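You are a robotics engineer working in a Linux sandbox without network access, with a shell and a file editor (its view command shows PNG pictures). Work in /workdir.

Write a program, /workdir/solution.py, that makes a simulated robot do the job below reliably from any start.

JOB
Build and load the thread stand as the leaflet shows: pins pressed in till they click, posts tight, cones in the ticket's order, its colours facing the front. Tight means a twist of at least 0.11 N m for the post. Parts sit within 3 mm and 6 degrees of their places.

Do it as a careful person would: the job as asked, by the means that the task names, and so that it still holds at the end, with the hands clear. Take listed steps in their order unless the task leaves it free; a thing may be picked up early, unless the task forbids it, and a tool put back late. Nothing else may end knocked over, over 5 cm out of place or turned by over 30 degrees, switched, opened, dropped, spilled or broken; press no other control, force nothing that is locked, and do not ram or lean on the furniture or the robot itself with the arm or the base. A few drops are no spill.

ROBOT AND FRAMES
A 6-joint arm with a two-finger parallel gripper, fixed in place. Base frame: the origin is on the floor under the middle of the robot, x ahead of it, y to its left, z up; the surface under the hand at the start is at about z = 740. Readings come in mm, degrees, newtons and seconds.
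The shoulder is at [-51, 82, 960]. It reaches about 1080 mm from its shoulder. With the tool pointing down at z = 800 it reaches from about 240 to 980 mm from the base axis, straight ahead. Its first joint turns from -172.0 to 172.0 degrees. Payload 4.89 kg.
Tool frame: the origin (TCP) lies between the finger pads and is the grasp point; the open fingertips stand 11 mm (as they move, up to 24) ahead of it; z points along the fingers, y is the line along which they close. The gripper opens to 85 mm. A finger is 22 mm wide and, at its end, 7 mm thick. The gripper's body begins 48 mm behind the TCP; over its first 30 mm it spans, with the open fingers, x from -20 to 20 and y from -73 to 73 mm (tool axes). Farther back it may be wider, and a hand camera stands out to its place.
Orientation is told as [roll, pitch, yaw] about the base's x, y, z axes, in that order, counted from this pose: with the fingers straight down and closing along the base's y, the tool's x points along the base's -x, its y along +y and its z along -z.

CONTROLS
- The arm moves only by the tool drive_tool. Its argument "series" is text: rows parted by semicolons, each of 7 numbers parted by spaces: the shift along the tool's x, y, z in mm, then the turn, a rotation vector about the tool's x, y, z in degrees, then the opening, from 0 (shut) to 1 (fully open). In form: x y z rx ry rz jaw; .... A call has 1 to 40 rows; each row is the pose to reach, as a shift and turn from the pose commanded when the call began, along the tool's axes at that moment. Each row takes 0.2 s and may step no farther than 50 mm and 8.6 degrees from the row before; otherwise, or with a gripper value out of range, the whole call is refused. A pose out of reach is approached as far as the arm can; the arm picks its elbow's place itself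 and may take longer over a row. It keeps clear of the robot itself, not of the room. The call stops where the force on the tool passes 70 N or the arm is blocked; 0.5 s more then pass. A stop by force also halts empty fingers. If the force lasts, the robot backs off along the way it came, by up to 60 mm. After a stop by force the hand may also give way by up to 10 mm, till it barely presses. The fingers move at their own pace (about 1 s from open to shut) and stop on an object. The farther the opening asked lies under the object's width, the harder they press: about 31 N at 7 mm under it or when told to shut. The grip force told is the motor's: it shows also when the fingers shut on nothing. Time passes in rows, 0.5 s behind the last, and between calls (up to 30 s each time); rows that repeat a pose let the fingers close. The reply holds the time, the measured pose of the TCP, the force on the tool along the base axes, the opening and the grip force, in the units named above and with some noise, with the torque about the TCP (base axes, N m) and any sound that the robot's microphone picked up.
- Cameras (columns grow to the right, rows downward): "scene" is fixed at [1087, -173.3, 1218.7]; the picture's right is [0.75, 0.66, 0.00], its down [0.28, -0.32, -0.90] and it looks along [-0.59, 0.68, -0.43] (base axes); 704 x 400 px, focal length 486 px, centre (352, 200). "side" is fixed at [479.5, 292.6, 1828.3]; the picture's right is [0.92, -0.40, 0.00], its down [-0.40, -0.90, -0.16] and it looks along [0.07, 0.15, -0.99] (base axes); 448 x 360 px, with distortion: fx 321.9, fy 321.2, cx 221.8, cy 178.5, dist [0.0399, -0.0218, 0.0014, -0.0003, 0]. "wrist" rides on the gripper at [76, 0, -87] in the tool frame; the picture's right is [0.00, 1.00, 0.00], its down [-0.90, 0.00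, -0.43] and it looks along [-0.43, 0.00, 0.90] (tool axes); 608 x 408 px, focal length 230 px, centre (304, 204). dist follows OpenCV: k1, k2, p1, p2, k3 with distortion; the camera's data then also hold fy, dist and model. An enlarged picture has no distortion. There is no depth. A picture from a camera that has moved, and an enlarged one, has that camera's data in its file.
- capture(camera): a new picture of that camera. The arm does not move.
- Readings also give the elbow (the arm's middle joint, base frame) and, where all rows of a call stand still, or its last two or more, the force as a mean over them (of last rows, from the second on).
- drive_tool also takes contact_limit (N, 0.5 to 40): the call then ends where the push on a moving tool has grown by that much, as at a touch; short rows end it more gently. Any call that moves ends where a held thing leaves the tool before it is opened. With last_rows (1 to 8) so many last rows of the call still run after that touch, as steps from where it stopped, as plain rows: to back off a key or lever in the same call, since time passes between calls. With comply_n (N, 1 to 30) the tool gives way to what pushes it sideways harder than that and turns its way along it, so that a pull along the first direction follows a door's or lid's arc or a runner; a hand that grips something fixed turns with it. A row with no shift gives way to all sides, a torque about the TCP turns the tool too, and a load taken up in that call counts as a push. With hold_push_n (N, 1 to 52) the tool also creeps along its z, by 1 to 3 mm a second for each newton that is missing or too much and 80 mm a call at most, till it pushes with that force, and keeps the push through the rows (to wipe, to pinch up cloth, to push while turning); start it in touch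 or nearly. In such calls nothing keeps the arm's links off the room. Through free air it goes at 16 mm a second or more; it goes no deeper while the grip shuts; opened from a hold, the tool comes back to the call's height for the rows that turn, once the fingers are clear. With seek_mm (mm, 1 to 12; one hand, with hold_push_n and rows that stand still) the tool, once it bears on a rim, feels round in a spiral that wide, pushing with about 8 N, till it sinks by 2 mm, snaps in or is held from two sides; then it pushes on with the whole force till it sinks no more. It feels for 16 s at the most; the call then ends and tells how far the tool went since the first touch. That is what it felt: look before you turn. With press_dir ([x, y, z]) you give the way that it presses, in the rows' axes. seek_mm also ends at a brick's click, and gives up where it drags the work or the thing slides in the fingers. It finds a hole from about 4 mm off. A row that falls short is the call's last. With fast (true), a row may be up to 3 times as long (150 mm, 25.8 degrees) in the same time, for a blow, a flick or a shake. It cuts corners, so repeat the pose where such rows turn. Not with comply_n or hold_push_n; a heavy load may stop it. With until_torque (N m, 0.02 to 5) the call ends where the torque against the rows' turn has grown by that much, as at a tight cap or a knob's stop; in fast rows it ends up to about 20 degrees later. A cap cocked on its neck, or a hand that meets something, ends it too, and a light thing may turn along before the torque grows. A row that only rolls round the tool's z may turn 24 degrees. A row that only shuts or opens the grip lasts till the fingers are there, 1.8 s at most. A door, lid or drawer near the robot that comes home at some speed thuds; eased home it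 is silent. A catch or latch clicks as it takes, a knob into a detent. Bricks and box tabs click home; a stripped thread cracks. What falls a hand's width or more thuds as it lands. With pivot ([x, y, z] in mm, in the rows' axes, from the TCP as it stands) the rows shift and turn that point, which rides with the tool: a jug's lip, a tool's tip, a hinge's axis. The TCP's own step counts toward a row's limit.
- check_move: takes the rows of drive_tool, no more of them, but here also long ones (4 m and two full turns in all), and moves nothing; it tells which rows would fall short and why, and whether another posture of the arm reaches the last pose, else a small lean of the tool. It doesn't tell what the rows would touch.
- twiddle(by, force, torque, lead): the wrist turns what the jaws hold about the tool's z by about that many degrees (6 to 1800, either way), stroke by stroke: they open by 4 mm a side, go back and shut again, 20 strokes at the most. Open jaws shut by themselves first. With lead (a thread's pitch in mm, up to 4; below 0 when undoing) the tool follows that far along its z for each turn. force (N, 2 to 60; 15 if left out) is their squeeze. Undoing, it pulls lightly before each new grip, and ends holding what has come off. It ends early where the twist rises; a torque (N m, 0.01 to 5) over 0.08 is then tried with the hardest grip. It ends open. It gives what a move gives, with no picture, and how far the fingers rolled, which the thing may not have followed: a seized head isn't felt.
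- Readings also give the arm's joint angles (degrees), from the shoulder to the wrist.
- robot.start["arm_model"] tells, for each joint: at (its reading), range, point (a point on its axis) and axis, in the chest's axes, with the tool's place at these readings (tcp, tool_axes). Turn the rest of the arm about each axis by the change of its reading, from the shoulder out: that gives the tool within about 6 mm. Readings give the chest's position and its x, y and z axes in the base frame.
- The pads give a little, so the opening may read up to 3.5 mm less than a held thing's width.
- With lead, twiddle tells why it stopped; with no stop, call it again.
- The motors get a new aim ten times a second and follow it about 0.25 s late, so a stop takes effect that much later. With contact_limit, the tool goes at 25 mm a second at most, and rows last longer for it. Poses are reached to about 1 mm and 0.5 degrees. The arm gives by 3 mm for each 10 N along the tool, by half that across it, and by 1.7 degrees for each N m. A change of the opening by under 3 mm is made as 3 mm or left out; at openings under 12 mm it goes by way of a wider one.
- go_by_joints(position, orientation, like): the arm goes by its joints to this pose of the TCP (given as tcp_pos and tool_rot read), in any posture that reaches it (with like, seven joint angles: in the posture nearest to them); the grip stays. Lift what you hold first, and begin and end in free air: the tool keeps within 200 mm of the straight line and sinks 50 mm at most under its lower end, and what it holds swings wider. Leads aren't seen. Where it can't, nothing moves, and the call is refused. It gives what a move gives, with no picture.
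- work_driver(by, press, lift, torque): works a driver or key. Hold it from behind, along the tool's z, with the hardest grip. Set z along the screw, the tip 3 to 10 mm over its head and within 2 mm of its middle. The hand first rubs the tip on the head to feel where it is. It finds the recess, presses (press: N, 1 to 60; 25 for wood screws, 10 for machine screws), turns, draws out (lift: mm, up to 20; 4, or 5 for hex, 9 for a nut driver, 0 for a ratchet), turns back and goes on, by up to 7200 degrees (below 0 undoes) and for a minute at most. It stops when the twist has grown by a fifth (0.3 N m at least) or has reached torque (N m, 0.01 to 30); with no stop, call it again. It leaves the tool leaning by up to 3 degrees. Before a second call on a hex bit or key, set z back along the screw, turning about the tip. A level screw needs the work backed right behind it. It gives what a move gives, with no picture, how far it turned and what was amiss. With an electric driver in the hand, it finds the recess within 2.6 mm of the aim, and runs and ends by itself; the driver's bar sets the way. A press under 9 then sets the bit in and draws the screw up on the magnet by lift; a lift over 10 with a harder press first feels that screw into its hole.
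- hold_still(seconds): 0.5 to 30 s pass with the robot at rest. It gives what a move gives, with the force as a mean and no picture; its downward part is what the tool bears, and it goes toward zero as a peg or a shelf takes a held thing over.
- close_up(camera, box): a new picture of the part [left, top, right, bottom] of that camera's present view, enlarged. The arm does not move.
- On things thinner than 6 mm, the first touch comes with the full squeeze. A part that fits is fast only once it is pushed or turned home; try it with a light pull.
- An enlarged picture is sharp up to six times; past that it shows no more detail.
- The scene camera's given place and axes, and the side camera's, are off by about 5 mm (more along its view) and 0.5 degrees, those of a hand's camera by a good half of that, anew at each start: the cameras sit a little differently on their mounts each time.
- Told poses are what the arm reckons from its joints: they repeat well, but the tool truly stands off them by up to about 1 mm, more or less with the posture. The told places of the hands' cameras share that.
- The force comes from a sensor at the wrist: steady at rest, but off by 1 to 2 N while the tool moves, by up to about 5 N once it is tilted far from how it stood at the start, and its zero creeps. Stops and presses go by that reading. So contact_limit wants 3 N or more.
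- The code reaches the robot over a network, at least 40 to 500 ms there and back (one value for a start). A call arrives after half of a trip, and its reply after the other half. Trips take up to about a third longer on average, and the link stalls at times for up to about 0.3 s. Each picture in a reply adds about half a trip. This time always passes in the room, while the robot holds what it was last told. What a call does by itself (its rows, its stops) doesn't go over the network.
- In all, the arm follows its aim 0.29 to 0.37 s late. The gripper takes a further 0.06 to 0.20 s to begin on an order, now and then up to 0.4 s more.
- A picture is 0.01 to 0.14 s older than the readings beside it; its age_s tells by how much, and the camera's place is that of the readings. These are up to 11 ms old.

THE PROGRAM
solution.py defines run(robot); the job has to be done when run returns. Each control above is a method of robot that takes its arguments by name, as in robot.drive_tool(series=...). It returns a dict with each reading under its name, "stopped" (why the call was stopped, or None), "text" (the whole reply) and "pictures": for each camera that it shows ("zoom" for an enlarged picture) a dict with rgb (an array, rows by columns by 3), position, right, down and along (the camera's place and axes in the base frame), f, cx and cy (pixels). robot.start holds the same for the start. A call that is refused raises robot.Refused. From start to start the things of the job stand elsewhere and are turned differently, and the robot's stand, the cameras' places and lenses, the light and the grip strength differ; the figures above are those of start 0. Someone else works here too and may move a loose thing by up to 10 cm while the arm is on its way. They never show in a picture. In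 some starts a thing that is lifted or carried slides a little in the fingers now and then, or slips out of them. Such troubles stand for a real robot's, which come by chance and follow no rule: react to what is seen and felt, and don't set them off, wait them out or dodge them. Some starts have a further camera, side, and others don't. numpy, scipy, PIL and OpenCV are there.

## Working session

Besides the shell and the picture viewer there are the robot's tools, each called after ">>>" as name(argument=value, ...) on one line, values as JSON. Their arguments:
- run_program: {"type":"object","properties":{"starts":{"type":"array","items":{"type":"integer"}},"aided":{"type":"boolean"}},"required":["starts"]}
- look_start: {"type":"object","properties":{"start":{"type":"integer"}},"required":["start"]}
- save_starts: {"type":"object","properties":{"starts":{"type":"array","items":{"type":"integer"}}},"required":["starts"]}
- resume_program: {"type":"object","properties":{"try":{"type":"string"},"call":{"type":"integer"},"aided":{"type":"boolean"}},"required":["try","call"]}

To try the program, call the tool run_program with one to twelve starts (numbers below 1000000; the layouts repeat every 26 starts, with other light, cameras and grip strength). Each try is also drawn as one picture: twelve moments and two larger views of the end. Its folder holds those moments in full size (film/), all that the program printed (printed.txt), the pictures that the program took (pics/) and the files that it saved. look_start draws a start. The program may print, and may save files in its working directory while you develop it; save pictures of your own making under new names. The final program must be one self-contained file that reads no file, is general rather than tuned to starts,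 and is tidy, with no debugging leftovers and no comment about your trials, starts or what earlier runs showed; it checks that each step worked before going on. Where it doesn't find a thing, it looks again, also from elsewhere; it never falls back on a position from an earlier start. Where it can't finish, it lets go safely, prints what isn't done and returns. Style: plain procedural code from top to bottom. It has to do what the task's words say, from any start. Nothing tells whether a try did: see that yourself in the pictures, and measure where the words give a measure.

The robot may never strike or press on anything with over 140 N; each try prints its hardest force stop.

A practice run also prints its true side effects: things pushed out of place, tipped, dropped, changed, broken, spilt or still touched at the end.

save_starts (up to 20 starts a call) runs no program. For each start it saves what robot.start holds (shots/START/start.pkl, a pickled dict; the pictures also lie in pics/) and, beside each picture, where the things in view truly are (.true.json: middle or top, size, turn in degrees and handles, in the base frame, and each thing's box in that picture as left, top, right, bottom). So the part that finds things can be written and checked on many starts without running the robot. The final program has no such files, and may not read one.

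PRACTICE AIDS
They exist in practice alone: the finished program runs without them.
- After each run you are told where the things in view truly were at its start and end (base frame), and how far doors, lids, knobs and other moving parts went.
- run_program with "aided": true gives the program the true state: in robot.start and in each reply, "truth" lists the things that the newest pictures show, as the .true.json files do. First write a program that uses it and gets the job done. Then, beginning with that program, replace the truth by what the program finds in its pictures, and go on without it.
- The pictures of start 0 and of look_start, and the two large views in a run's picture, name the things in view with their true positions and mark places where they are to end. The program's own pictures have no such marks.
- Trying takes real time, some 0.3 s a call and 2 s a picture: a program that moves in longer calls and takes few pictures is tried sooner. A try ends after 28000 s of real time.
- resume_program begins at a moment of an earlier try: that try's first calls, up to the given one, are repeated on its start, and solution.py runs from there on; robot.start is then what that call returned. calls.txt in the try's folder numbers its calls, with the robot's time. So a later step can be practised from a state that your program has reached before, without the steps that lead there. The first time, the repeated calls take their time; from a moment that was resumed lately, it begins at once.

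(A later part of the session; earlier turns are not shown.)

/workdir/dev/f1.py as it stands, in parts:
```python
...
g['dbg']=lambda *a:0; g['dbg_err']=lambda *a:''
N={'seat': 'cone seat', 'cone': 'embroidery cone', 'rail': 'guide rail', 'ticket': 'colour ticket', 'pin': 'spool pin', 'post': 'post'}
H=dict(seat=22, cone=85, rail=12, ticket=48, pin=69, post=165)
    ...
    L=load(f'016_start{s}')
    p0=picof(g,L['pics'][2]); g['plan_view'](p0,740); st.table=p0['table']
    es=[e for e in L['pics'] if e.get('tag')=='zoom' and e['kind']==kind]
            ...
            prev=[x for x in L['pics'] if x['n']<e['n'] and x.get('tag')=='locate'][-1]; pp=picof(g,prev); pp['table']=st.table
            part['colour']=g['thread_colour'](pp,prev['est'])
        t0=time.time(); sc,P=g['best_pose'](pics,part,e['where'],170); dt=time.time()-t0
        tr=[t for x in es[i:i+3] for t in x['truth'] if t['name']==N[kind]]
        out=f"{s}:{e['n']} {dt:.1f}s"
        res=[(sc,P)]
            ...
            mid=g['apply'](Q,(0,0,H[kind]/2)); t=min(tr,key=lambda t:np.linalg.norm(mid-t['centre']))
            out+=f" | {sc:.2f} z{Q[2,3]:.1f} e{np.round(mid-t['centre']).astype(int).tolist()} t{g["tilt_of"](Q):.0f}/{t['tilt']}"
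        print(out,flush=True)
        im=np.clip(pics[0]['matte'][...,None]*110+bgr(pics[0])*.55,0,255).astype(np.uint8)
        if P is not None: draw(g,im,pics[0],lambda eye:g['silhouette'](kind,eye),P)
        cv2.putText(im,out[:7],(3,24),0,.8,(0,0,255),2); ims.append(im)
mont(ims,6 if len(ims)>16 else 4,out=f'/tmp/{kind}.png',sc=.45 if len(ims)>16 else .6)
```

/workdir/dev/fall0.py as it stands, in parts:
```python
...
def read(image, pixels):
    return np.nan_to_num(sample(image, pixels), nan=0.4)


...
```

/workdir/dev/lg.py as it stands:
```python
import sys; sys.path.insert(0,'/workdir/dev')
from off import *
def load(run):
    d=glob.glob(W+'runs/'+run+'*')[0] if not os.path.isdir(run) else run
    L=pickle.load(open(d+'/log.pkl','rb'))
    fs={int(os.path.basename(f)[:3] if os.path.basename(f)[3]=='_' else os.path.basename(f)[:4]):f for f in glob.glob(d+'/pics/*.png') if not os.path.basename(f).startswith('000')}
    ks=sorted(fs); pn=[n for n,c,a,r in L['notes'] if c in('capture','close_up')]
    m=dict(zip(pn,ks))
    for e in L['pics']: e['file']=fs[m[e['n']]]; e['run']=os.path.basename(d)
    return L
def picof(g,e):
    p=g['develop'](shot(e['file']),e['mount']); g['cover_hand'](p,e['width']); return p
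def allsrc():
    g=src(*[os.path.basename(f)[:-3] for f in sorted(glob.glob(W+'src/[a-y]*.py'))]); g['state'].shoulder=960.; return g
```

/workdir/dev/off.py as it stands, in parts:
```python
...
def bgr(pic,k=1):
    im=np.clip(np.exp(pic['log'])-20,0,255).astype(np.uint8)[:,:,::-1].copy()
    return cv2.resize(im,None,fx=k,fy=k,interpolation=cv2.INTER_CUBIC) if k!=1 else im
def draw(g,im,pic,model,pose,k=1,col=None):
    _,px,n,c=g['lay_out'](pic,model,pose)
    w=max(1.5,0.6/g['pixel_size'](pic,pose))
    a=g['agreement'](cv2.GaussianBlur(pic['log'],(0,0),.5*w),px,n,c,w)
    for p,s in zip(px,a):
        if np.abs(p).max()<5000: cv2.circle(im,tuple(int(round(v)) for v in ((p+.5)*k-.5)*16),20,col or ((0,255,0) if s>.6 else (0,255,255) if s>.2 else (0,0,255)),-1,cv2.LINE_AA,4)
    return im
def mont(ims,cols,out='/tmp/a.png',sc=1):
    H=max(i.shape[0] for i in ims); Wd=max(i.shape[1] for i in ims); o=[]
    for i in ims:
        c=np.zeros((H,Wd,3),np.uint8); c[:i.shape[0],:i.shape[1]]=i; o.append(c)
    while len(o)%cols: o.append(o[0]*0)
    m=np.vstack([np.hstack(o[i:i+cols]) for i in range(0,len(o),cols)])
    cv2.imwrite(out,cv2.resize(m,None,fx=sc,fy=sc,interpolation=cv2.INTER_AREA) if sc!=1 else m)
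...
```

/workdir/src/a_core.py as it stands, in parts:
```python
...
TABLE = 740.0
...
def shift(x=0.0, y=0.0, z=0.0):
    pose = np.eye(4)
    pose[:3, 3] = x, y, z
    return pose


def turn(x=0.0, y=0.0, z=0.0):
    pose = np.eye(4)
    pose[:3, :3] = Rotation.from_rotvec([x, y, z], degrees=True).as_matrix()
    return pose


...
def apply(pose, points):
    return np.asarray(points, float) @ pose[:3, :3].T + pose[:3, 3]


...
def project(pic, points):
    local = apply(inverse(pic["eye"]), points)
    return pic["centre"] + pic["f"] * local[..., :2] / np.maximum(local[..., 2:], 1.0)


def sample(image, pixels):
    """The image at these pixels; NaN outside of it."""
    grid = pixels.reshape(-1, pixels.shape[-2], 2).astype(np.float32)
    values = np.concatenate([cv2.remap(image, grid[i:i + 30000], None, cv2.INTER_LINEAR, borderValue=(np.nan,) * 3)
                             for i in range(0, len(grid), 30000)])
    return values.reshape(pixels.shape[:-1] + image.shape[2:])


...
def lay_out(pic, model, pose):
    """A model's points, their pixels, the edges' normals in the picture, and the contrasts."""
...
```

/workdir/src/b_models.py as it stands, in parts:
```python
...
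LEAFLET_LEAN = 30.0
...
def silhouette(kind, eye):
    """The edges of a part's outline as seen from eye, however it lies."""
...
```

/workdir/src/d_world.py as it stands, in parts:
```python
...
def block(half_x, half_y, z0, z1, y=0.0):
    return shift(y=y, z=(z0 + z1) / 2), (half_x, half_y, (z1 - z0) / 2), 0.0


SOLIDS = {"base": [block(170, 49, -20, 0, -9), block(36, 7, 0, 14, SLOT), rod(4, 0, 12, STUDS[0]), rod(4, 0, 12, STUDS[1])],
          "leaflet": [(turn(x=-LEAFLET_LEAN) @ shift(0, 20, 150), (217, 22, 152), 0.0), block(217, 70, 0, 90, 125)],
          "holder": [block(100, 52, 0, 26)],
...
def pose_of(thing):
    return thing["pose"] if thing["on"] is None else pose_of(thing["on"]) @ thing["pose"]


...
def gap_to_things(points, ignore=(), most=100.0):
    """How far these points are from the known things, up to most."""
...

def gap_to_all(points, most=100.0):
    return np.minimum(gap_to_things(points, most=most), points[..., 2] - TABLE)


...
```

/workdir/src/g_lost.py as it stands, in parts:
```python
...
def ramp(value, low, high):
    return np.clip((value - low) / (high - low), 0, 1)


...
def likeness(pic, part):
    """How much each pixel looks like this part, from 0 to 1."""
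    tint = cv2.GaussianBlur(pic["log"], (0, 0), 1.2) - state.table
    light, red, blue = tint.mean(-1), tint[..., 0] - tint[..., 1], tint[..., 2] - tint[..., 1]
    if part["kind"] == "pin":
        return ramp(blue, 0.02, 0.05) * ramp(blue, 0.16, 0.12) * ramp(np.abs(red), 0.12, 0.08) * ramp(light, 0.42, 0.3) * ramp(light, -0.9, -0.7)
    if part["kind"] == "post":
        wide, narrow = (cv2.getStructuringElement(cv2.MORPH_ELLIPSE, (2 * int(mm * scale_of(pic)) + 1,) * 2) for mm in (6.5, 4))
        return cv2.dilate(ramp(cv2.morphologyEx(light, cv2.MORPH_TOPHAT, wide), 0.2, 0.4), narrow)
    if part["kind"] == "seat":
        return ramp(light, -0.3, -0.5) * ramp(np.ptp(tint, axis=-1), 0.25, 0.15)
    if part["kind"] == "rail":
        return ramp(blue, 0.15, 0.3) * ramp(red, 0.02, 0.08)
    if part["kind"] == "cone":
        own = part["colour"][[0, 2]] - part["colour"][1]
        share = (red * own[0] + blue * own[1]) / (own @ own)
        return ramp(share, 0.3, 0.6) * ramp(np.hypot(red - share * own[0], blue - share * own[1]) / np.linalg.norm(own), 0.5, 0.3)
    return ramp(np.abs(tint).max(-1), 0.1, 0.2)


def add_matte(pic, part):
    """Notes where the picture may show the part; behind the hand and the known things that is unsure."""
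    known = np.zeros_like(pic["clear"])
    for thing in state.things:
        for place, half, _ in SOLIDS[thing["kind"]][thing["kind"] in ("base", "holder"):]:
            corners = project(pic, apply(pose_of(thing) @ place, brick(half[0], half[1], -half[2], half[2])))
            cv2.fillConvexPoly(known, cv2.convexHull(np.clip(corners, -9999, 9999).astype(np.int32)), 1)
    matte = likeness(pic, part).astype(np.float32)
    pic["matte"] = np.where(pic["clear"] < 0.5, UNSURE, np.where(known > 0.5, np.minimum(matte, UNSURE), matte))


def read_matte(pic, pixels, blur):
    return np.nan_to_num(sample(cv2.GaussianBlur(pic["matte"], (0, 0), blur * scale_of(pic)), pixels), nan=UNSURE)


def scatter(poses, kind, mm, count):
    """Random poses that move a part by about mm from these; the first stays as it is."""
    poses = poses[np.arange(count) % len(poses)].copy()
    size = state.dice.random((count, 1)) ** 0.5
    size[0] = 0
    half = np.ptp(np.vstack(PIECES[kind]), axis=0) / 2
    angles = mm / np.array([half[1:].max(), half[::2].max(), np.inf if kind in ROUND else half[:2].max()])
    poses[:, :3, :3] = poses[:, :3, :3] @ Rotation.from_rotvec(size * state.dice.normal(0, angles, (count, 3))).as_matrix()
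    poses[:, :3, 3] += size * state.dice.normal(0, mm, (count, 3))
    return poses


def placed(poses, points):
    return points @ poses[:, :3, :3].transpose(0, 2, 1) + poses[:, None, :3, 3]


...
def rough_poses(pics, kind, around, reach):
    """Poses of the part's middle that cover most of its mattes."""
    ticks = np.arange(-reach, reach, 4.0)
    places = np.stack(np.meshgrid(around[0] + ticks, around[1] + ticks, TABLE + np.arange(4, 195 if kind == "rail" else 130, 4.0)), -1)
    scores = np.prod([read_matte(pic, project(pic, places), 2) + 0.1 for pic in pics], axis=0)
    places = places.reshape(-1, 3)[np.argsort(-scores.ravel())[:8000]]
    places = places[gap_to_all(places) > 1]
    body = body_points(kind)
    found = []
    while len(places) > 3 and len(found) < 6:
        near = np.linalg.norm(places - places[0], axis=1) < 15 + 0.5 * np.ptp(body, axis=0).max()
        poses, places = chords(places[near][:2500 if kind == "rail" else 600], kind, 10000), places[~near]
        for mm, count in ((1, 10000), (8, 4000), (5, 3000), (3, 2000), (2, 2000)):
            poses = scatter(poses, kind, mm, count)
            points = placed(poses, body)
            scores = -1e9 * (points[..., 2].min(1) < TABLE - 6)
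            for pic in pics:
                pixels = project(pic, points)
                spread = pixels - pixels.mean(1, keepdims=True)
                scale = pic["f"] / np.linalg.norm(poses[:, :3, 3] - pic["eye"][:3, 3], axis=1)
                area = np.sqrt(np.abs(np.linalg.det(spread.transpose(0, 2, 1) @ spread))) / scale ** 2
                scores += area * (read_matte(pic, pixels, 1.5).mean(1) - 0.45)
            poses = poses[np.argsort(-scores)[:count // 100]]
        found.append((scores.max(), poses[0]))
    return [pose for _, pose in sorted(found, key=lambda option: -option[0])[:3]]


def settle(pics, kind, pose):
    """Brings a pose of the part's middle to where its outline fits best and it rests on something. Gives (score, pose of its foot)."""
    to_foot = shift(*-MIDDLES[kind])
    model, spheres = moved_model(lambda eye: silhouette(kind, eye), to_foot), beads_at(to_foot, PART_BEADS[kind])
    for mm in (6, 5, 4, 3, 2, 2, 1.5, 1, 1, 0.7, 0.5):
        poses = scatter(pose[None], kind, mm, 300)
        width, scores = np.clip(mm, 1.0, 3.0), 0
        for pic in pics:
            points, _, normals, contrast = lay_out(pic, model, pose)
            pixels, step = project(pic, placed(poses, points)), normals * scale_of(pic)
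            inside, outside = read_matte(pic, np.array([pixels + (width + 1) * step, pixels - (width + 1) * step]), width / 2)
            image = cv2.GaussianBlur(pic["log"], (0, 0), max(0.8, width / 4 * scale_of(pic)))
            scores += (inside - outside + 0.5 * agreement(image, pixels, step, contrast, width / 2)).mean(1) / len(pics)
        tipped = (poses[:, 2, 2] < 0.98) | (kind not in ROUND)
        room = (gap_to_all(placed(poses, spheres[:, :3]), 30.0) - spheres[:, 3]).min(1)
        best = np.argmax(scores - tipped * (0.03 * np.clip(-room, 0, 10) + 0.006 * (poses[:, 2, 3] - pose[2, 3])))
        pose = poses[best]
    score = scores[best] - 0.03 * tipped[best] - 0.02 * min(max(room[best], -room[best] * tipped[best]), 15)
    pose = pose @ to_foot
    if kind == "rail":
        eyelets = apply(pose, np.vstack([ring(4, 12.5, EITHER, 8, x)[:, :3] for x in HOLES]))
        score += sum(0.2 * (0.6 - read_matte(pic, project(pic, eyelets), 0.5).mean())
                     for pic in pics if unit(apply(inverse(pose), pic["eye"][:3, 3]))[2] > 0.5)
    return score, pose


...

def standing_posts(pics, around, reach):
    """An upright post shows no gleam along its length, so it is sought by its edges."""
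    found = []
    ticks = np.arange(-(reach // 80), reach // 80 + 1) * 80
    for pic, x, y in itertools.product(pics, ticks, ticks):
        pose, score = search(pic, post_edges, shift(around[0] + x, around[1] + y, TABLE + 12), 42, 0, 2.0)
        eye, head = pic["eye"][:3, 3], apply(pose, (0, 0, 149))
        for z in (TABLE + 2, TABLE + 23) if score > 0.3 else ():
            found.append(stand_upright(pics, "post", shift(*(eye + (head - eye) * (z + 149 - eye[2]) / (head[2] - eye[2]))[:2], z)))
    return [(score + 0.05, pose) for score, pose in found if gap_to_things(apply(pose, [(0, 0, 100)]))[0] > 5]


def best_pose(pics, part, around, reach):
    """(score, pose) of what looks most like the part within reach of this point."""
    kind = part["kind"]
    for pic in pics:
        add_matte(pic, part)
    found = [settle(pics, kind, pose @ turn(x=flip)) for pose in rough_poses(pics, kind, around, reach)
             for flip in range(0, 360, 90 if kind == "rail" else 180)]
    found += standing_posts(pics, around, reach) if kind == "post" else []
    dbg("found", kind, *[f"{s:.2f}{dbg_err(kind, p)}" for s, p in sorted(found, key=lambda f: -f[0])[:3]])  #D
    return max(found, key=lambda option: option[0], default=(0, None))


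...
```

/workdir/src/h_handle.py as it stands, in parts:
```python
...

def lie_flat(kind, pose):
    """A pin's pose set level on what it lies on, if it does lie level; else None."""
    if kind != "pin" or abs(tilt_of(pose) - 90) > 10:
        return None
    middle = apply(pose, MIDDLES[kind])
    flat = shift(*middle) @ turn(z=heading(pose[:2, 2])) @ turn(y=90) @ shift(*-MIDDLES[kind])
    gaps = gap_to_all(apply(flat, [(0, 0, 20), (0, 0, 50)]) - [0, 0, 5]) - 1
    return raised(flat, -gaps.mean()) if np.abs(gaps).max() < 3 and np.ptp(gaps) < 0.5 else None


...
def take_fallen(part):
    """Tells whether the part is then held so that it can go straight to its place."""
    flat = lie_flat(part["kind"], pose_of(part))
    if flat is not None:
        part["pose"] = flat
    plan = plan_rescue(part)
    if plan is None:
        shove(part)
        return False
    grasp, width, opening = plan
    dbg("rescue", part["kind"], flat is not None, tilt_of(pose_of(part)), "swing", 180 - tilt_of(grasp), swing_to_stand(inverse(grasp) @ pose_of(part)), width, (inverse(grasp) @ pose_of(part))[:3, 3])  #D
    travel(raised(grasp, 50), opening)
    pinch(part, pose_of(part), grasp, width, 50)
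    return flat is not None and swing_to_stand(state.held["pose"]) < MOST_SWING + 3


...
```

```bash
cd /workdir && cat > dev/fin.py <<'EOF'
"finder test: python3 dev/fin.py KIND [run-glob] [n]"
import sys,time; sys.path.insert(0,'/workdir/dev')
from lg import *
g=allsrc(); st=g['state']; st.dice=np.random.default_rng(int(os.environ.get('SEED',0)))
g['dbg']=lambda *a:0; g['dbg_err']=lambda *a:''
N={'seat': 'cone seat', 'cone': 'embroidery cone', 'rail': 'guide rail', 'ticket': 'colour ticket', 'pin': 'spool pin', 'post': 'post'}
H=dict(seat=22, cone=85, rail=12, ticket=48, pin=69, post=165)
def cases(kind,pat='*'):
    for d in sorted(glob.glob(W+'runs/'+pat)):
        if not os.path.exists(d+'/log.pkl') or int(os.path.basename(d)[:3])<16: continue
        try: L=load(d)
        except Exception: continue
        P=L['pics']; old='016_' in d
        idx=[i for i,e in enumerate(P) if e.get('tag') in (('zoom',) if old else ('search','confirm')) and e['kind']==kind]
        if old: idx=idx[2::3]
        if not idx: continue
        p0=picof(g,P[2]); g['plan_view'](p0,740)
        for i in idx:
            e=P[i]; es=P[i-(2 if old else 3):i+1]
            part=e.get('part') or dict(kind=kind)
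            if kind=='cone' and old:
                prev=[x for x in P if x['n']<e['n'] and x.get('tag')=='locate'][-1]; pp=picof(g,prev); pp['table']=p0['table']
                part['colour']=g['thread_colour'](pp,prev['est'])
            tr=[t for x in P[max(0,i-8):i+1][::-1] for t in (x['truth'] or []) if t['name']==N[kind]]
            known=[g['apply'](Q,(0,0,H[kind]/2)) for k,Q,o in e['things'] if k==kind]
            tr=[t for t in tr if all(np.linalg.norm(k-t['centre'])>12 for k in known)]
            yield dict(name=f"{e['run'][1:3]}.{e['run'][9:]}:{e['n']}",es=es,table=p0['table'],part=part,where=e['where'],size=e.get('size',170),truth=tr[0] if tr else None,things=e['things'],tag=e['tag'],mount=e['mount'])
def setup(c):
    st.table=c['table']; st.things=[dict(kind=k,on=None,pose=P) for k,P,o in c['things']]
    return [picof(g,x) for x in c['es']]
def matte_im(p): return np.clip(p['matte'][...,None]*[0,130,130]+bgr(p)*.55,0,255).astype(np.uint8)
if __name__=='__main__':
    kind=sys.argv[1]; ims=[]; ns=[int(a) for a in sys.argv[3:]]; T=[]; F=[]; seen={}
    for c in cases(kind,sys.argv[2] if len(sys.argv)>2 else '*'):
        if ns and c['es'][-1]['n'] not in ns: continue
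        t=c['truth']; there=t is not None and np.abs(np.array(t['centre'][:2])-c['where'][:2]).max()<c['size']
        key=(c['name'].split(':')[0],there,tuple(t['centre']) if t else 0); seen[key]=seen.get(key,0)+1
        if not ns and seen[key]>(2 if there else 4): continue
        pics=setup(c); t0=time.time(); sc,P=g['best_pose'](pics,c['part'],c['where'],c['size']); dt=time.time()-t0
        err=g['apply'](P,(0,0,H[kind]/2))-t['centre'] if t is not None and P is not None else np.full(3,999.)
        ok=np.linalg.norm(err)<3.5 and abs(g['tilt_of'](P)-t['tilt'])<8
        (T if ok else F).append(round(float(sc),2))
        if ns or (there and not ok) or (ok and sc<.6) or (not ok and sc>.35):
            print(c['name'],c['tag'],f"{dt:.1f}s",'there' if there else 'away','OK' if ok else '--',f"{sc:.2f}",np.round(err).astype(int).tolist(),f"t{g['tilt_of'](P):.0f}/{t and t['tilt']}" if P is not None else '',flush=True)
            for p in pics if ns else pics[:1]:
                im=matte_im(p)
                if P is not None: draw(g,im,p,lambda eye:g['silhouette'](kind,eye),P)
                cv2.putText(im,c['name'],(3,24),0,.8,(0,0,255),2); ims.append(im)
    print('true',len(T),sorted(T)[:8],'false',len(F),sorted(F)[::-1][:8])
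    if ims: mont(ims,2 if len(ims)<=4 else 4,out=f'/tmp/{kind}.png',sc=1 if len(ims)<=4 else .6)
EOF
python3 dev/fin.py post 017_start37 812
```

```text
17.37:812 search 9.0s there -- 0.48 [23, -14, 73] t0/91
true 0 [] false 1 [0.48]
```

View /tmp/post.png

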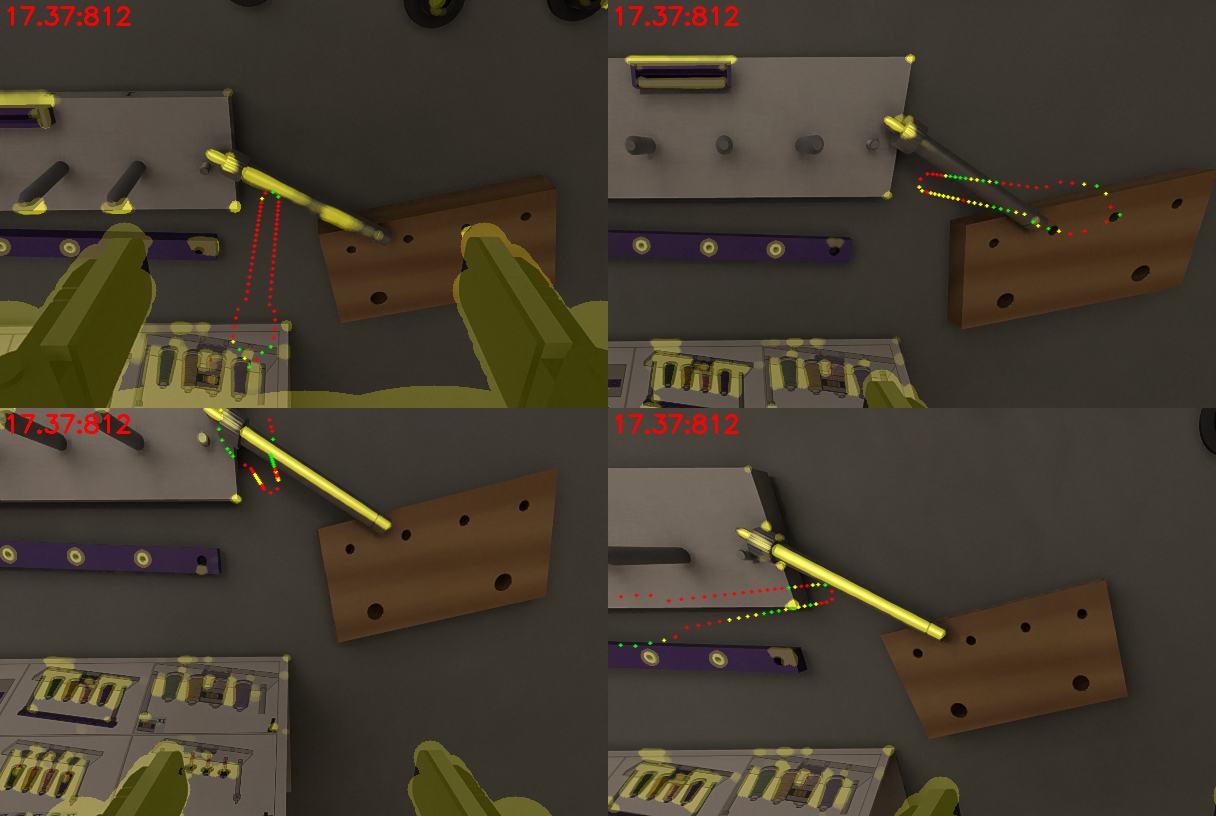

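```bash
cd /workdir && cat > /tmp/v2.py <<'EOF'
import sys; sys.path.insert(0,'/workdir/dev')
from fin import *
ims=[]; seen=set()
for c in cases('post'):
    t=c['truth']
    if t is None or t['tilt']<20 or np.abs(np.array(t['centre'][:2])-c['where'][:2]).max()>c['size']: continue
    key=(c['name'].split(':')[0],tuple(t['centre']))
    if key in seen: continue
    seen.add(key); pics=setup(c)
    if len(seen)%2: continue
    p=pics[1]; px=g['project'](p,np.array(t['centre'])); x0=int(np.clip(px[0]-130,0,608-260)); y0=int(np.clip(px[1]-90,0,408-180))
    tint=cv2.GaussianBlur(p['log'],(0,0),1.2)-st.table
    f=lambda a,k: cv2.cvtColor(np.clip(128+a*k,0,255).astype(np.uint8),cv2.COLOR_GRAY2BGR)
    row=[bgr(p),f(tint[...,0]-tint[...,1],900),f(tint[...,2]-tint[...,1],900)]
    ims+=[r[y0:y0+180,x0:x0+260] for r in row]
print(len(seen)); mont(ims,6,out='/tmp/a.png')
EOF
python3 /tmp/v2.py
```

```text
9
```

View /tmp/a.png

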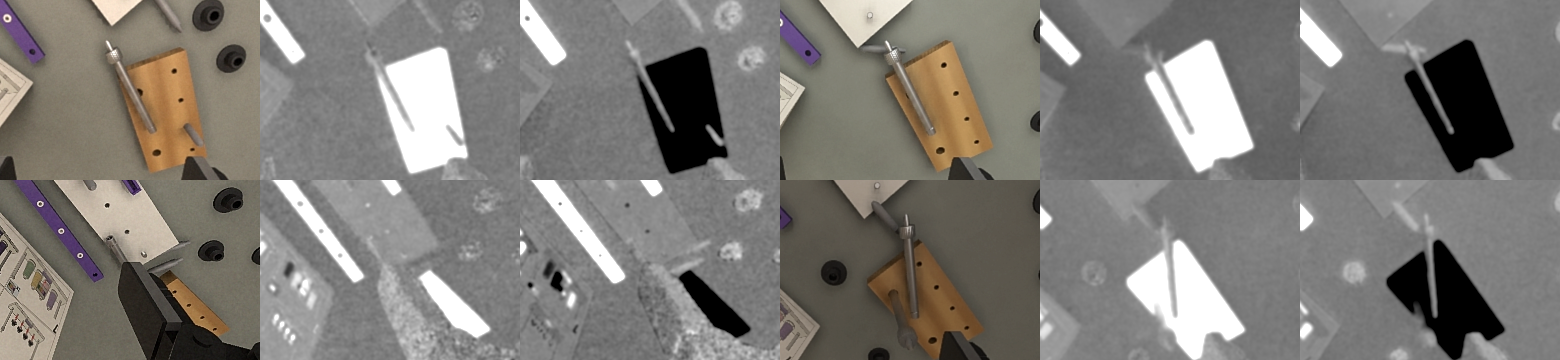

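```bash
cd /workdir && python3 dev/fin.py rail 017_start36 785
```

```text
17.36:785 search 7.1s there -- 0.30 [-84, 38, 107] t56/93
true 0 [] false 1 [0.3]
```

View /tmp/rail.png

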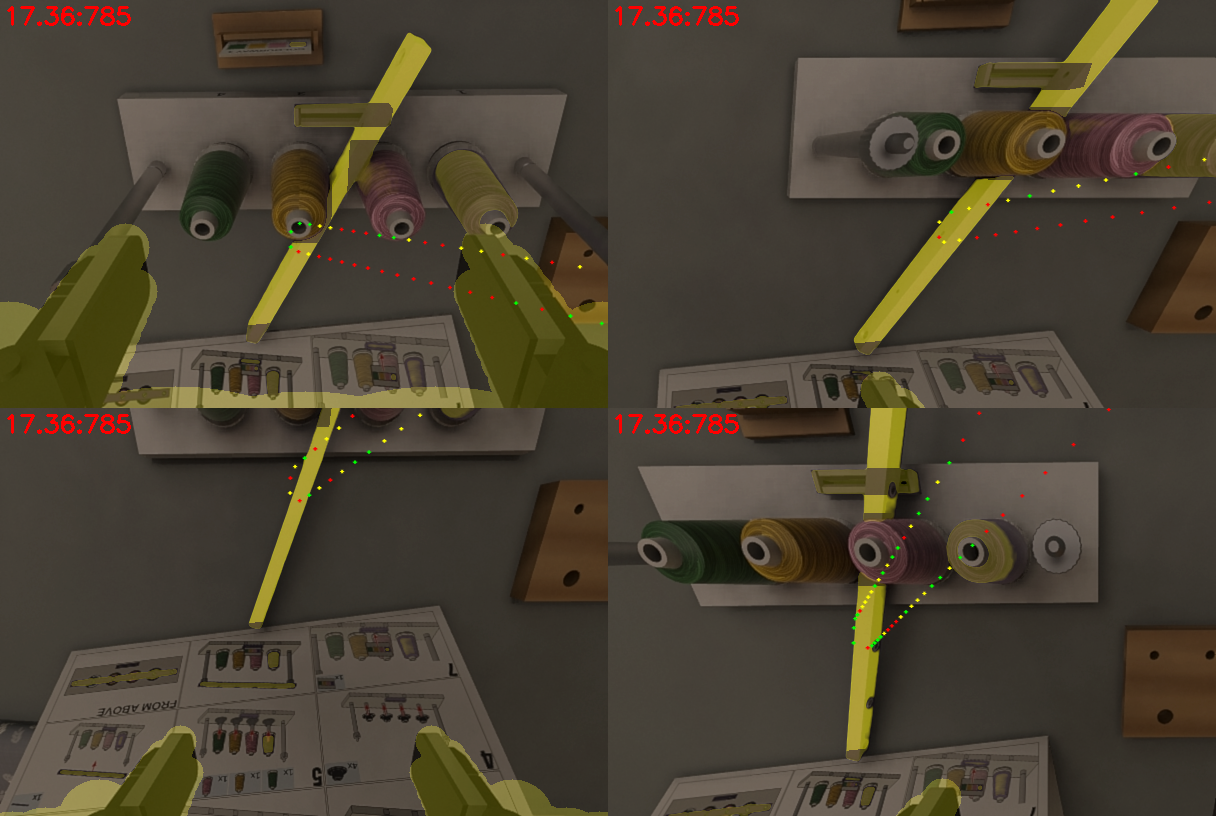

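```bash
cd /workdir && python3 - <<'EOF'
import re
def sub(f,a,b,n=1):
    s=open(f).read(); assert s.count(a)>=1,(f,a); open(f,'w').write(s.replace(a,b) if n==0 else s.replace(a,b,n))
f='src/g_lost.py'
sub(f,'''    if part["kind"] == "pin":
        return ramp(blue, 0.02, 0.05) * ramp(blue, 0.16, 0.12) * ramp(np.abs(red), 0.12, 0.08) * ramp(light, 0.42, 0.3) * ramp(light, -0.9, -0.7)
''','''    steel = ramp(blue, 0.02, 0.05) * ramp(blue, 0.16, 0.12) * ramp(np.abs(red), 0.12, 0.08) * ramp(light, 0.42, 0.3) * ramp(light, -0.9, -0.7)
    if part["kind"] == "pin":
        return steel
''')
sub(f,'''        return cv2.dilate(ramp(cv2.morphologyEx(light, cv2.MORPH_TOPHAT, wide), 0.2, 0.4), narrow)''',
'''        return np.maximum(steel, cv2.dilate(ramp(cv2.morphologyEx(light, cv2.MORPH_TOPHAT, wide), 0.2, 0.4), narrow))''')
sub(f,'''[thing["kind"] in ("base", "holder"):]''','''[thing["kind"] in ("base", "holder", "leaflet"):]''')
sub(f,'''                pixels = project(pic, points)
                spread = pixels - pixels.mean(1, keepdims=True)
                scale = pic["f"] / np.linalg.norm(poses[:, :3, 3] - pic["eye"][:3, 3], axis=1)
                area = np.sqrt(np.abs(np.linalg.det(spread.transpose(0, 2, 1) @ spread))) / scale ** 2
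                scores += area * (read_matte(pic, pixels, 1.5).mean(1) - 0.45)
''','''                sight = np.einsum("ni,nij->nj", poses[:, :3, 3] - pic["eye"][:3, 3], poses[:, :3, :3])
                area = np.linalg.norm(sight / body.std(0), axis=1) / np.linalg.norm(sight, axis=1)
                scores += area * (read_matte(pic, project(pic, points), 1.5).mean(1) - 0.45)
''')
sub(f,'score + 0.05, pose','score - 0.15, pose')
f='src/d_world.py'
sub(f,'''[(turn(x=-LEAFLET_LEAN) @ shift(0, 20, 150), (217, 22, 152), 0.0), block(217, 70, 0, 90, 125)]''',
'''[(turn(x=-LEAFLET_LEAN) @ shift(0, 21, 12), (216, 21, 14), 0.0), (turn(x=-LEAFLET_LEAN) @ shift(0, 20, 163), (217, 22, 139), 0.0),
                      block(217, 70, 0, 90, 125)]''')
sub(f,'''def gap_to_all(points, most=100.0):
    return np.minimum(gap_to_things(points, most=most), points[..., 2] - TABLE)''','''def gap_to_all(points, ignore=(), most=100.0):
    return np.minimum(gap_to_things(points, ignore, most), points[..., 2] - TABLE)''')
sub('src/g_lost.py','gap_to_all(placed(poses, spheres[:, :3]), 30.0)','gap_to_all(placed(poses, spheres[:, :3]), most=30.0)')
f='src/h_handle.py'
sub(f,'''def lie_flat(kind, pose):
    """A pin's pose set level on what it lies on, if it does lie level; else None."""
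''','''def lie_flat(part):
    """A pin's pose set level on what it lies on, if it does lie level; else None."""
    kind, pose = part["kind"], pose_of(part)
''')
sub(f,'- [0, 0, 5]) - 1','- [0, 0, 5], [part]) - 1')
sub(f,'lie_flat(part["kind"], pose_of(part))','lie_flat(part)')
EOF
(python3 dev/fin.py rail > /tmp/o1.txt; python3 dev/fin.py seat >> /tmp/o1.txt;  python3 dev/fin.py cone >> /tmp/o1.txt) & python3 dev/fin.py post; wait; cat /tmp/o1.txt
```

```text
16.26:149 zoom 5.8s there OK 0.58 [0, -1, 0] t104/104
16.27:152 zoom 5.6s there -- 0.51 [15, -15, 46] t0/94
16.27:175 zoom 5.1s there OK 0.54 [0, 1, 0] t90/90
16.28:173 zoom 5.6s there OK 0.53 [2, -1, -3] t0/0
16.29:148 zoom 6.0s there -- 0.41 [225, -95, 59] t0/89
16.29:171 zoom 5.4s there OK 0.41 [2, 0, -1] t0/0
16.31:148 zoom 5.3s there OK 0.41 [0, 0, -1] t0/0
16.31:171 zoom 5.3s there -- 0.66 [20, 43, 54] t0/90
16.32:151 zoom 5.3s there OK 0.51 [1, -1, -2] t0/0
16.33:148 zoom 6.0s there -- 0.39 [56, -136, -18] t0/0
16.33:172 zoom 5.8s there OK 0.57 [0, 1, 0] t0/0
17.36:522 search 8.3s there -- 0.38 [3, 2, -2] t0/0
17.36:530 confirm 5.6s there -- 0.34 [3, 2, -2] t0/0
17.37:812 search 8.2s there OK 0.48 [0, -1, -1] t91/91
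17.37:820 confirm 5.3s there OK 0.49 [0, -1, 0] t91/91
17.37:836 confirm 5.8s away -- 0.36 [190, 39, 52] t0/91
17.37:853 search 9.0s away -- 0.44 [273, 3, 53] t0/91
17.37:861 confirm 5.8s away -- 0.37 [282, -31, 52] t0/91
17.37:883 search 9.4s away -- 0.38 [259, -74, 72] t0/91
true 18 [0.41, 0.41, 0.48, 0.49, 0.51, 0.53, 0.54, 0.57] false 10 [0.66, 0.51, 0.44, 0.41, 0.39, 0.38, 0.38, 0.37]
16.26:324 zoom 3.5s there -- 1.24 [0, 0, 2] t154/0
16.28:339 zoom 3.5s there -- 0.97 [2, 12, 2] t169/180
16.30:341 zoom 3.9s there -- 1.11 [4, -4, 1] t91/90
16.33:346 zoom 3.6s there -- 1.40 [1, 1, 2] t10/0
17.36:793 search 7.9s there -- 0.68 [3, 2, 0] t94/93
true 5 [0.87, 1.4, 1.47, 1.48, 1.61] false 9 [1.4, 1.24, 1.11, 0.97, 0.68, 0.25, 0.24, 0.22]
16.26:243 zoom 2.2s away -- 1.39 [-336, 191, -30] t1/31
16.27:199 zoom 2.2s there -- 1.28 [3, 7, -16] t156/22
16.28:244 zoom 2.2s there -- 1.44 [45, 98, 19] t5/0
16.30:199 zoom 2.4s there -- 0.95 [-1, -3, 2] t7/0
16.30:223 zoom 2.2s there -- 0.69 [-3, 2, 3] t10/0
16.30:246 zoom 2.3s there -- 1.15 [1, -2, 3] t9/0
16.31:242 zoom 2.2s away -- 1.37 [-366, 77, -20] t2/0
16.32:249 zoom 2.4s there -- 0.90 [-1, 0, -1] t8/0
true 17 [1.03, 1.05, 1.06, 1.11, 1.28, 1.3, 1.3, 1.32] false 8 [1.44, 1.39, 1.37, 1.28, 1.15, 0.95, 0.9, 0.69]
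16.27:294 zoom 2.1s there -- 1.08 [0, 0, 4] t2/0
16.27:318 zoom 2.5s away -- 1.15 [-82, 267, 20] t2/0
16.28:292 zoom 2.5s away -- 1.10 [246, -311, 4] t1/95
16.29:265 zoom 2.6s there -- 0.98 [-2, 3, -2] t7/0
16.29:289 zoom 2.7s there -- 0.70 [172, -32, -43] t90/0
16.30:294 zoom 2.5s there -- 1.12 [206, -119, -21] t2/0
16.30:317 zoom 2.4s away -- 1.14 [274, -122, -18] t1/0
16.31:266 zoom 2.5s there -- 0.92 [3, 3, 0] t84/85
16.31:314 zoom 2.5s there -- 0.98 [90, 55, 38] t5/87
16.32:273 zoom 2.4s there -- 0.87 [-5, -4, 0] t95/95
16.32:296 zoom 2.4s away -- 1.23 [302, -17, 25] t1/95
16.33:290 zoom 2.5s there -- 0.81 [31, 113, -4] t105/95
true 12 [0.66, 0.73, 0.89, 0.92, 1.01, 1.05, 1.13, 1.16] false 12 [1.23, 1.15, 1.14, 1.12, 1.1, 1.08, 0.98, 0.98]
```

```bash
cd /workdir && python3 - <<'EOF'
def sub(f,a,b,n=1):
    s=open(f).read(); assert s.count(a)>=1,(f,a); open(f,'w').write(s.replace(a,b) if n==0 else s.replace(a,b,n))
f='dev/fin.py'
sub(f,"truth=tr[0] if tr else None,","truth=min(tr,key=lambda t:np.linalg.norm(t['centre']-e['where'])) if tr else None,truths=tr,")
sub(f,"        err=g['apply']","        if t is not None and P is not None: t=min(c['truths'],key=lambda t:np.linalg.norm(g['apply'](P,(0,0,H[kind]/2))-t['centre']))\n        err=g['apply']")
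sub(f,"np.linalg.norm(err)<3.5 and abs(g['tilt_of'](P)-t['tilt'])<8","np.linalg.norm(err)<5 and abs(g['tilt_of'](P)-t['tilt'])<12")
sub(f,"P[max(0,i-8):i+1][::-1]","P[max(0,i-(2 if old else 3)):i+1][::-1]")
EOF
cat > /tmp/p1.py <<'EOF'
import sys; sys.path.insert(0,'/workdir/dev')
from fin import *
kind='post'; seen={}
for c in list(cases(kind))[int(sys.argv[1])::2]:
    t=c['truth']; key=(c['name'].split(':')[0],tuple(t['centre']) if t else 0,c['tag']); seen[key]=seen.get(key,0)+1
    if seen[key]>3: continue
    pics=setup(c)
    for p in pics: g['add_matte'](p,c['part'])
    def ok(P): return any(np.linalg.norm(g['apply'](P,(0,0,82.5))-t['centre'])<6 and abs(g['tilt_of'](P)-t['tilt'])<12 for t in c['truths'])
    ly=[g['settle'](pics,kind,P@g['turn'](x=f)) for P in g['rough_poses'](pics,kind,c['where'],c['size']) for f in (0,180)]
    sp=sorted(g['standing_posts'](pics,c['where'],c['size']),key=lambda f:-f[0])
    out=c['name']+f" t{t and t['tilt']}"
    for lab,Ls in (('lying',ly),('stand',sp)):
        for want in (True,False):
            b=max([f for f in Ls if ok(f[1])==want],key=lambda f:f[0],default=None)
            if b:
                out+=f" | {lab} {'T' if want else 'f'} {b[0]:.2f}"
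                if lab=='stand': out+=f" s{g['settle'](pics,kind,b[1]@g['shift'](z=82.5))[0]:.2f}"
    print(out,flush=True)
EOF
python3 /tmp/p1.py 0 > /tmp/o1.txt & python3 /tmp/p1.py 1; wait; cat /tmp/o1.txt
```

```text
16.26:172 t90 | lying T 0.62 | lying f 0.39 | stand f 0.47 s0.42
16.27:175 t90 | lying f 0.35 | stand f 0.47 s0.48
16.28:173 t0 | lying f 0.47 | stand T 0.53 s0.40 | stand f 0.47 s0.28
16.29:171 t0 | lying f 0.38 | stand T 0.41 s0.36 | stand f 0.34 s0.02
16.30:175 t0 | lying f 0.41 | stand T 0.64 s0.32 | stand f 0.42 s0.31
16.31:171 t0 | lying T 0.55 | stand T 0.66 s0.28 | stand f 0.43 s0.50
16.32:176 t0 | lying f 0.46 | stand T 0.62 s0.36 | stand f 0.44 s0.33
16.33:172 t0 | lying f 0.28 | stand T 0.57 s0.31 | stand f 0.42 s0.31
17.36:471 t0 | lying f 0.00 | stand T 0.66 s0.35 | stand f 0.26 s0.30
17.36:530 t0 | lying f 0.02 | stand T 0.34 s0.28 | stand f 0.24 s0.21
17.37:763 t0 | lying f 0.04 | stand T 0.67 s0.32 | stand f 0.31 s0.25
17.37:820 t91 | lying T 0.50 | lying f 0.35 | stand f 0.27 s0.15
17.37:836 t91 | lying f 0.29 | stand f 0.36 s0.25
17.37:861 t91 | lying f 0.06 | stand f 0.37 s0.30
16.26:149 t104 | lying T 0.58 | lying f 0.55 | stand f 0.36 s0.15
16.27:152 t94 | lying T 0.38 | lying f 0.39 | stand f 0.51 s0.45
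16.28:149 t95 | lying T 0.75 | lying f 0.59 | stand f 0.46 s0.20
16.29:148 t89 | lying f 0.39 | stand f 0.41 s0.13
16.30:150 t100 | lying T 0.70 | lying f 0.59 | stand f 0.33 s0.17
16.31:148 t0 | lying f 0.26 | stand T 0.41 s0.26 | stand f 0.35 s0.26
16.32:151 t0 | lying f 0.18 | stand T 0.51 s0.39 | stand f 0.48 s0.32
16.33:148 t0 | lying f 0.38 | stand T 0.37 s0.38 | stand f 0.39 s0.42
17.36:463 t0 | lying f 0.07 | stand T 0.69 s0.33 | stand f 0.30 s0.28
17.36:522 t0 | lying f 0.13 | stand T 0.38 s0.28 | stand f 0.27 s0.21
17.37:755 t0 | lying f 0.05 | stand T 0.69 s0.29 | stand f 0.31 s0.05
17.37:812 t91 | lying T 0.47 | lying f 0.10 | stand f 0.28 s-0.10
17.37:828 t91 | lying T 0.51 | lying f 0.36 | stand f 0.32 s0.24
17.37:853 t91 | lying f 0.29 | stand f 0.44 s0.29
```

```bash
cd /workdir && cat > /tmp/v3.py <<'EOF'
import sys; sys.path.insert(0,'/workdir/dev')
from fin import *
ims=[]
for c in cases('post'):
    if c['name'] not in sys.argv[1:]: continue
    t=c['truth']; pics=setup(c)
    for p in pics[:3]:
        px=g['project'](p,np.array(t['centre'])); x0=int(np.clip(px[0]-170,0,608-340)); y0=int(np.clip(px[1]-115,0,408-230))
        im=bgr(p); cv2.circle(im,tuple(int(v) for v in px),2,(0,0,255),-1)
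        ims.append(cv2.resize(im[y0:y0+230,x0:x0+340],None,fx=1.3,fy=1.3,interpolation=cv2.INTER_CUBIC))
mont(ims,3,out='/tmp/a.png')
EOF
python3 /tmp/v3.py 17.36:530 16.29:148 16.27:175 16.33:148
```

```text
(no output)
```

View /tmp/a.png

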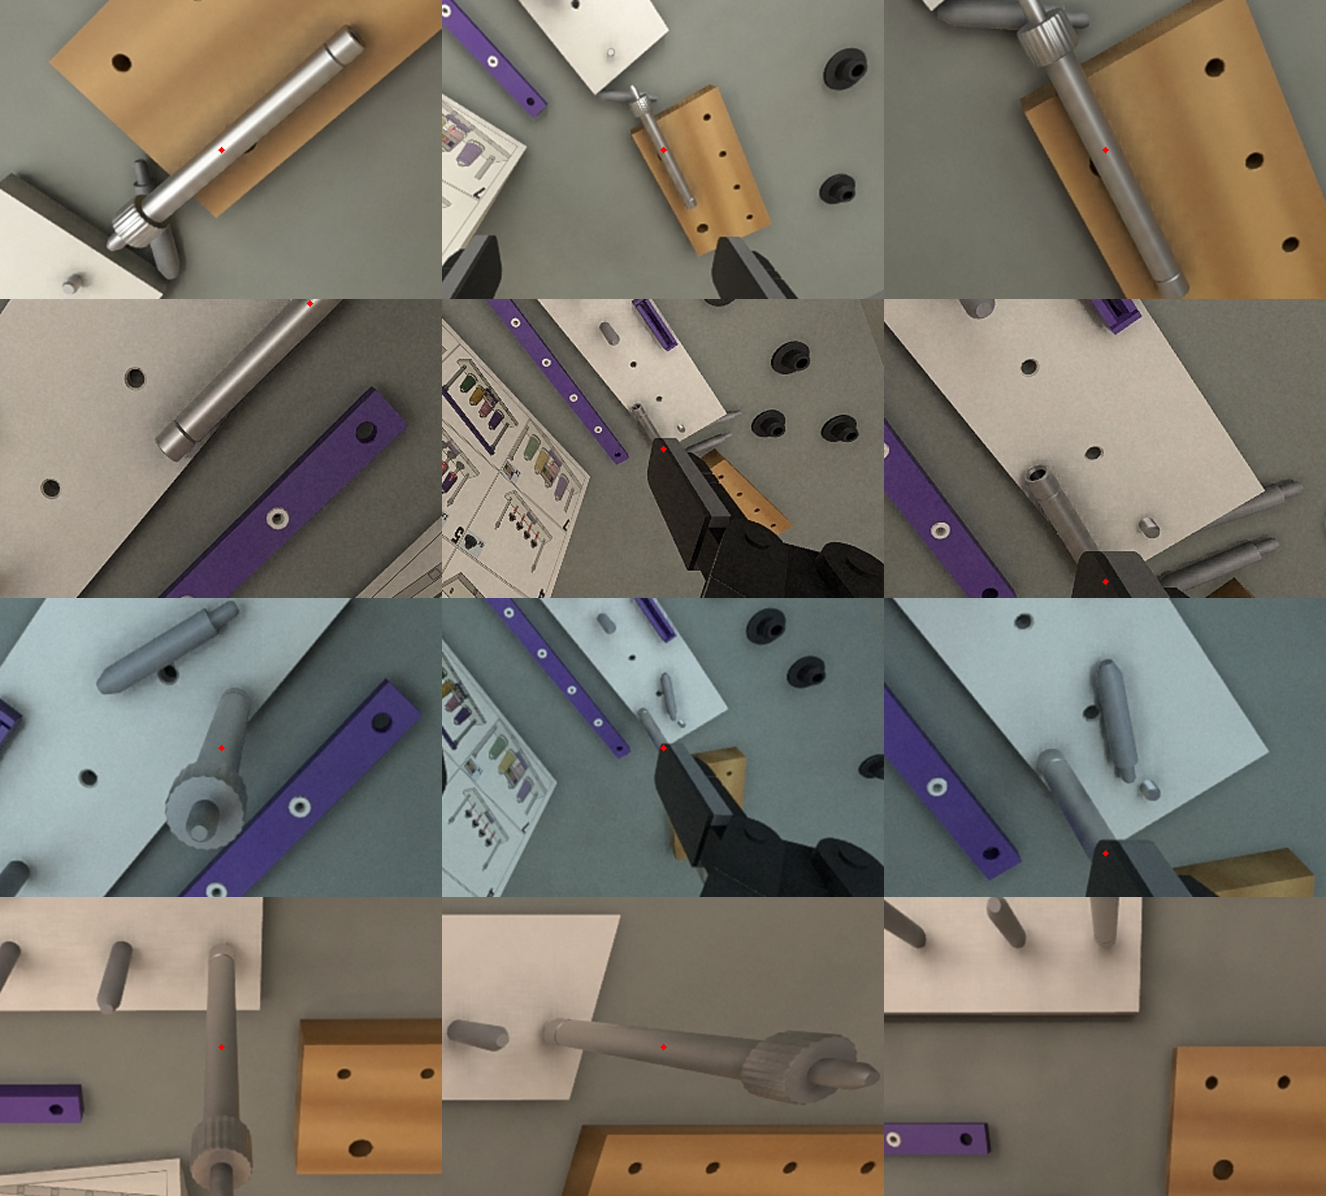

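```bash
cd /workdir && python3 - <<'EOF'
def sub(f,a,b,n=1):
    s=open(f).read(); assert s.count(a)>=1,(f,a); open(f,'w').write(s.replace(a,b) if n==0 else s.replace(a,b,n))
f='src/g_lost.py'
sub(f,'''def scatter(''','''def alignment(pic, pixels, normals):
    """How well the picture's edges run along a model's, however faint they are: 1 at best, 0 on grain and print."""
    if "grain" not in pic:
        smooth = cv2.GaussianBlur(pic["log"], (0, 0), 1.0)
        slope = (cv2.Sobel(smooth, -1, 1, 0) + 1j * cv2.Sobel(smooth, -1, 0, 1)) / 8
        square = (slope ** 2).sum(-1)
        field = cv2.GaussianBlur(np.dstack([square.real, square.imag, (np.abs(slope) ** 2).sum(-1)]), (0, 0), 1.2)
        pic["grain"] = field[..., :2] / (field[..., 2:] + np.median(field[..., 2])) * pic["clear"][..., None]
    doubled = np.stack([normals[:, 0] ** 2 - normals[:, 1] ** 2, 2 * normals[:, 0] * normals[:, 1]], -1)
    return np.nan_to_num((sample(pic["grain"], pixels) * doubled).sum(-1)).mean(-1)


def scatter(''')
s=open(f).read()
a=s.index('def standing_posts'); b=s.index('def best_pose')
s=s[:a]+'''def standing_posts(pics, around, reach):
    """An upright post mirrors what is round it, so it is sought by its edges alone."""
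    found = []
    tiles, ticks = np.arange(-(reach // 60), reach // 60 + 1) * 60, np.arange(-30, 30, 1.5)
    offsets = np.array([(x, y, 0) for x in ticks for y in ticks])
    for x, y, z in itertools.product(tiles, tiles, (0, 4, 20, 25)):
        pose, scores = shift(around[0] + x, around[1] + y, TABLE + z), 0
        for pic in pics:
            points, _, normals, _ = lay_out(pic, lambda eye: silhouette("post", eye), pose)
            scores += alignment(pic, project(pic, apply(pose, points + offsets[:, None])), normals) / len(pics)
        found.append((scores.max(), pose @ shift(*offsets[scores.argmax()])))
    return [(score, pose) for score, pose in found if gap_to_things(apply(pose, [(0, 0, 30), (0, 0, 100)])).min() > 3]


'''+s[b:]
open(f,'w').write(s)
EOF
cat > /tmp/p1.py <<'EOF'
import sys; sys.path.insert(0,'/workdir/dev')
from fin import *
kind='post'; seen={}
for c in list(cases(kind))[int(sys.argv[1])::2]:
    t=c['truth']; key=(c['name'].split(':')[0],tuple(t['centre']) if t else 0,c['tag']); seen[key]=seen.get(key,0)+1
    if seen[key]>3: continue
    pics=setup(c)
    for p in pics: g['add_matte'](p,c['part'])
    def ok(P): return any(np.linalg.norm(g['apply'](P,(0,0,82.5))-t['centre'])<12 and abs(g['tilt_of'](P)-t['tilt'])<30 for t in c['truths'])
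    def al(P): return np.mean([g['alignment'](p,*g['lay_out'](p,lambda e:g['silhouette'](kind,e),P)[1:3]) for p in pics])
    ly=[g['settle'](pics,kind,P@g['turn'](x=f)) for P in g['rough_poses'](pics,kind,c['where'],c['size']) for f in (0,180)]
    t0=time.time(); sp=sorted(g['standing_posts'](pics,c['where'],c['size']),key=lambda f:-f[0]); dt=time.time()-t0
    out=c['name']+f" t{t and t['tilt']} {dt:.1f}s"
    for lab,Ls in (('lying',ly),('stand',sp)):
        for want in (True,False):
            b=max([f for f in Ls if ok(f[1])==want],key=lambda f:f[0],default=None)
            if b: out+=f" | {lab} {'T' if want else 'f'} {b[0]:.2f}"+(f" a{al(b[1]):.2f}" if lab=='lying' else '')
    print(out,flush=True)
EOF
python3 /tmp/p1.py 0 > /tmp/o1.txt & python3 /tmp/p1.py 1; wait; cat /tmp/o1.txt
```

```text
16.26:172 t90 2.4s | lying T 0.62 a0.73 | lying f 0.39 a0.45 | stand f 0.50
16.27:175 t90 2.2s | lying T 0.55 a0.77 | lying f 0.33 a0.42 | stand f 0.66
16.28:173 t0 2.3s | lying f 0.49 a0.52 | stand T 0.70 | stand f 0.52
16.29:171 t0 2.4s | lying T 0.39 a0.40 | lying f 0.27 a0.29 | stand T 0.34 | stand f 0.35
16.30:175 t0 2.4s | lying f 0.40 a0.42 | stand T 0.67 | stand f 0.53
16.31:171 t0 2.4s | lying T 0.54 a0.75 | lying f 0.22 a0.24 | stand T 0.59 | stand f 0.61
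16.32:176 t0 2.5s | lying f 0.37 a0.39 | stand T 0.63 | stand f 0.41
16.33:172 t0 2.3s | lying f 0.48 a0.25 | stand T 0.67 | stand f 0.58
17.36:471 t0 1.3s | lying f 0.01 a0.01 | stand T 0.71 | stand f 0.65
17.36:530 t0 1.3s | lying f 0.02 a0.02 | stand T 0.70 | stand f 0.33
17.37:763 t0 1.2s | lying f 0.16 a0.13 | stand T 0.61 | stand f 0.58
17.37:820 t91 1.2s | lying T 0.49 a0.70 | lying f 0.01 a0.02 | stand f 0.25
17.37:836 t91 1.3s | lying f 0.29 a0.14 | stand f 0.32
17.37:861 t91 1.3s | lying f 0.05 a0.00 | stand f 0.30
16.26:149 t104 2.3s | lying T 0.58 a0.69 | lying f 0.49 a0.44 | stand f 0.54
16.27:152 t94 2.3s | lying T 0.47 a0.63 | lying f 0.45 a0.60 | stand f 0.66
16.28:149 t95 2.3s | lying T 0.74 a0.69 | lying f 0.28 a0.43 | stand f 0.46
16.29:148 t89 2.3s | lying f 0.46 a0.18 | stand f 0.43
16.30:150 t100 2.2s | lying T 0.71 a0.80 | lying f 0.25 a0.14 | stand f 0.37
16.31:148 t0 2.4s | lying f 0.31 a0.23 | stand f 0.47
16.32:151 t0 2.4s | lying f 0.38 a0.28 | stand T 0.58 | stand f 0.53
16.33:148 t0 2.3s | lying f 0.25 a0.26 | stand T 0.50 | stand f 0.48
17.36:463 t0 3.3s | lying f 0.07 a0.18 | stand T 0.69 | stand f 0.66
17.36:522 t0 3.3s | lying f 0.19 a0.10 | stand T 0.71 | stand f 0.33
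17.37:755 t0 3.3s | lying f 0.05 a-0.00 | stand T 0.58 | stand f 0.57
17.37:812 t91 3.3s | lying T 0.47 a0.71 | lying f 0.16 a0.02 | stand f 0.36
17.37:828 t91 3.2s | lying T 0.52 a0.69 | lying f -0.01 a-0.01 | stand f 0.39
17.37:853 t91 3.3s | lying f 0.22 a0.25 | stand f 0.30
```

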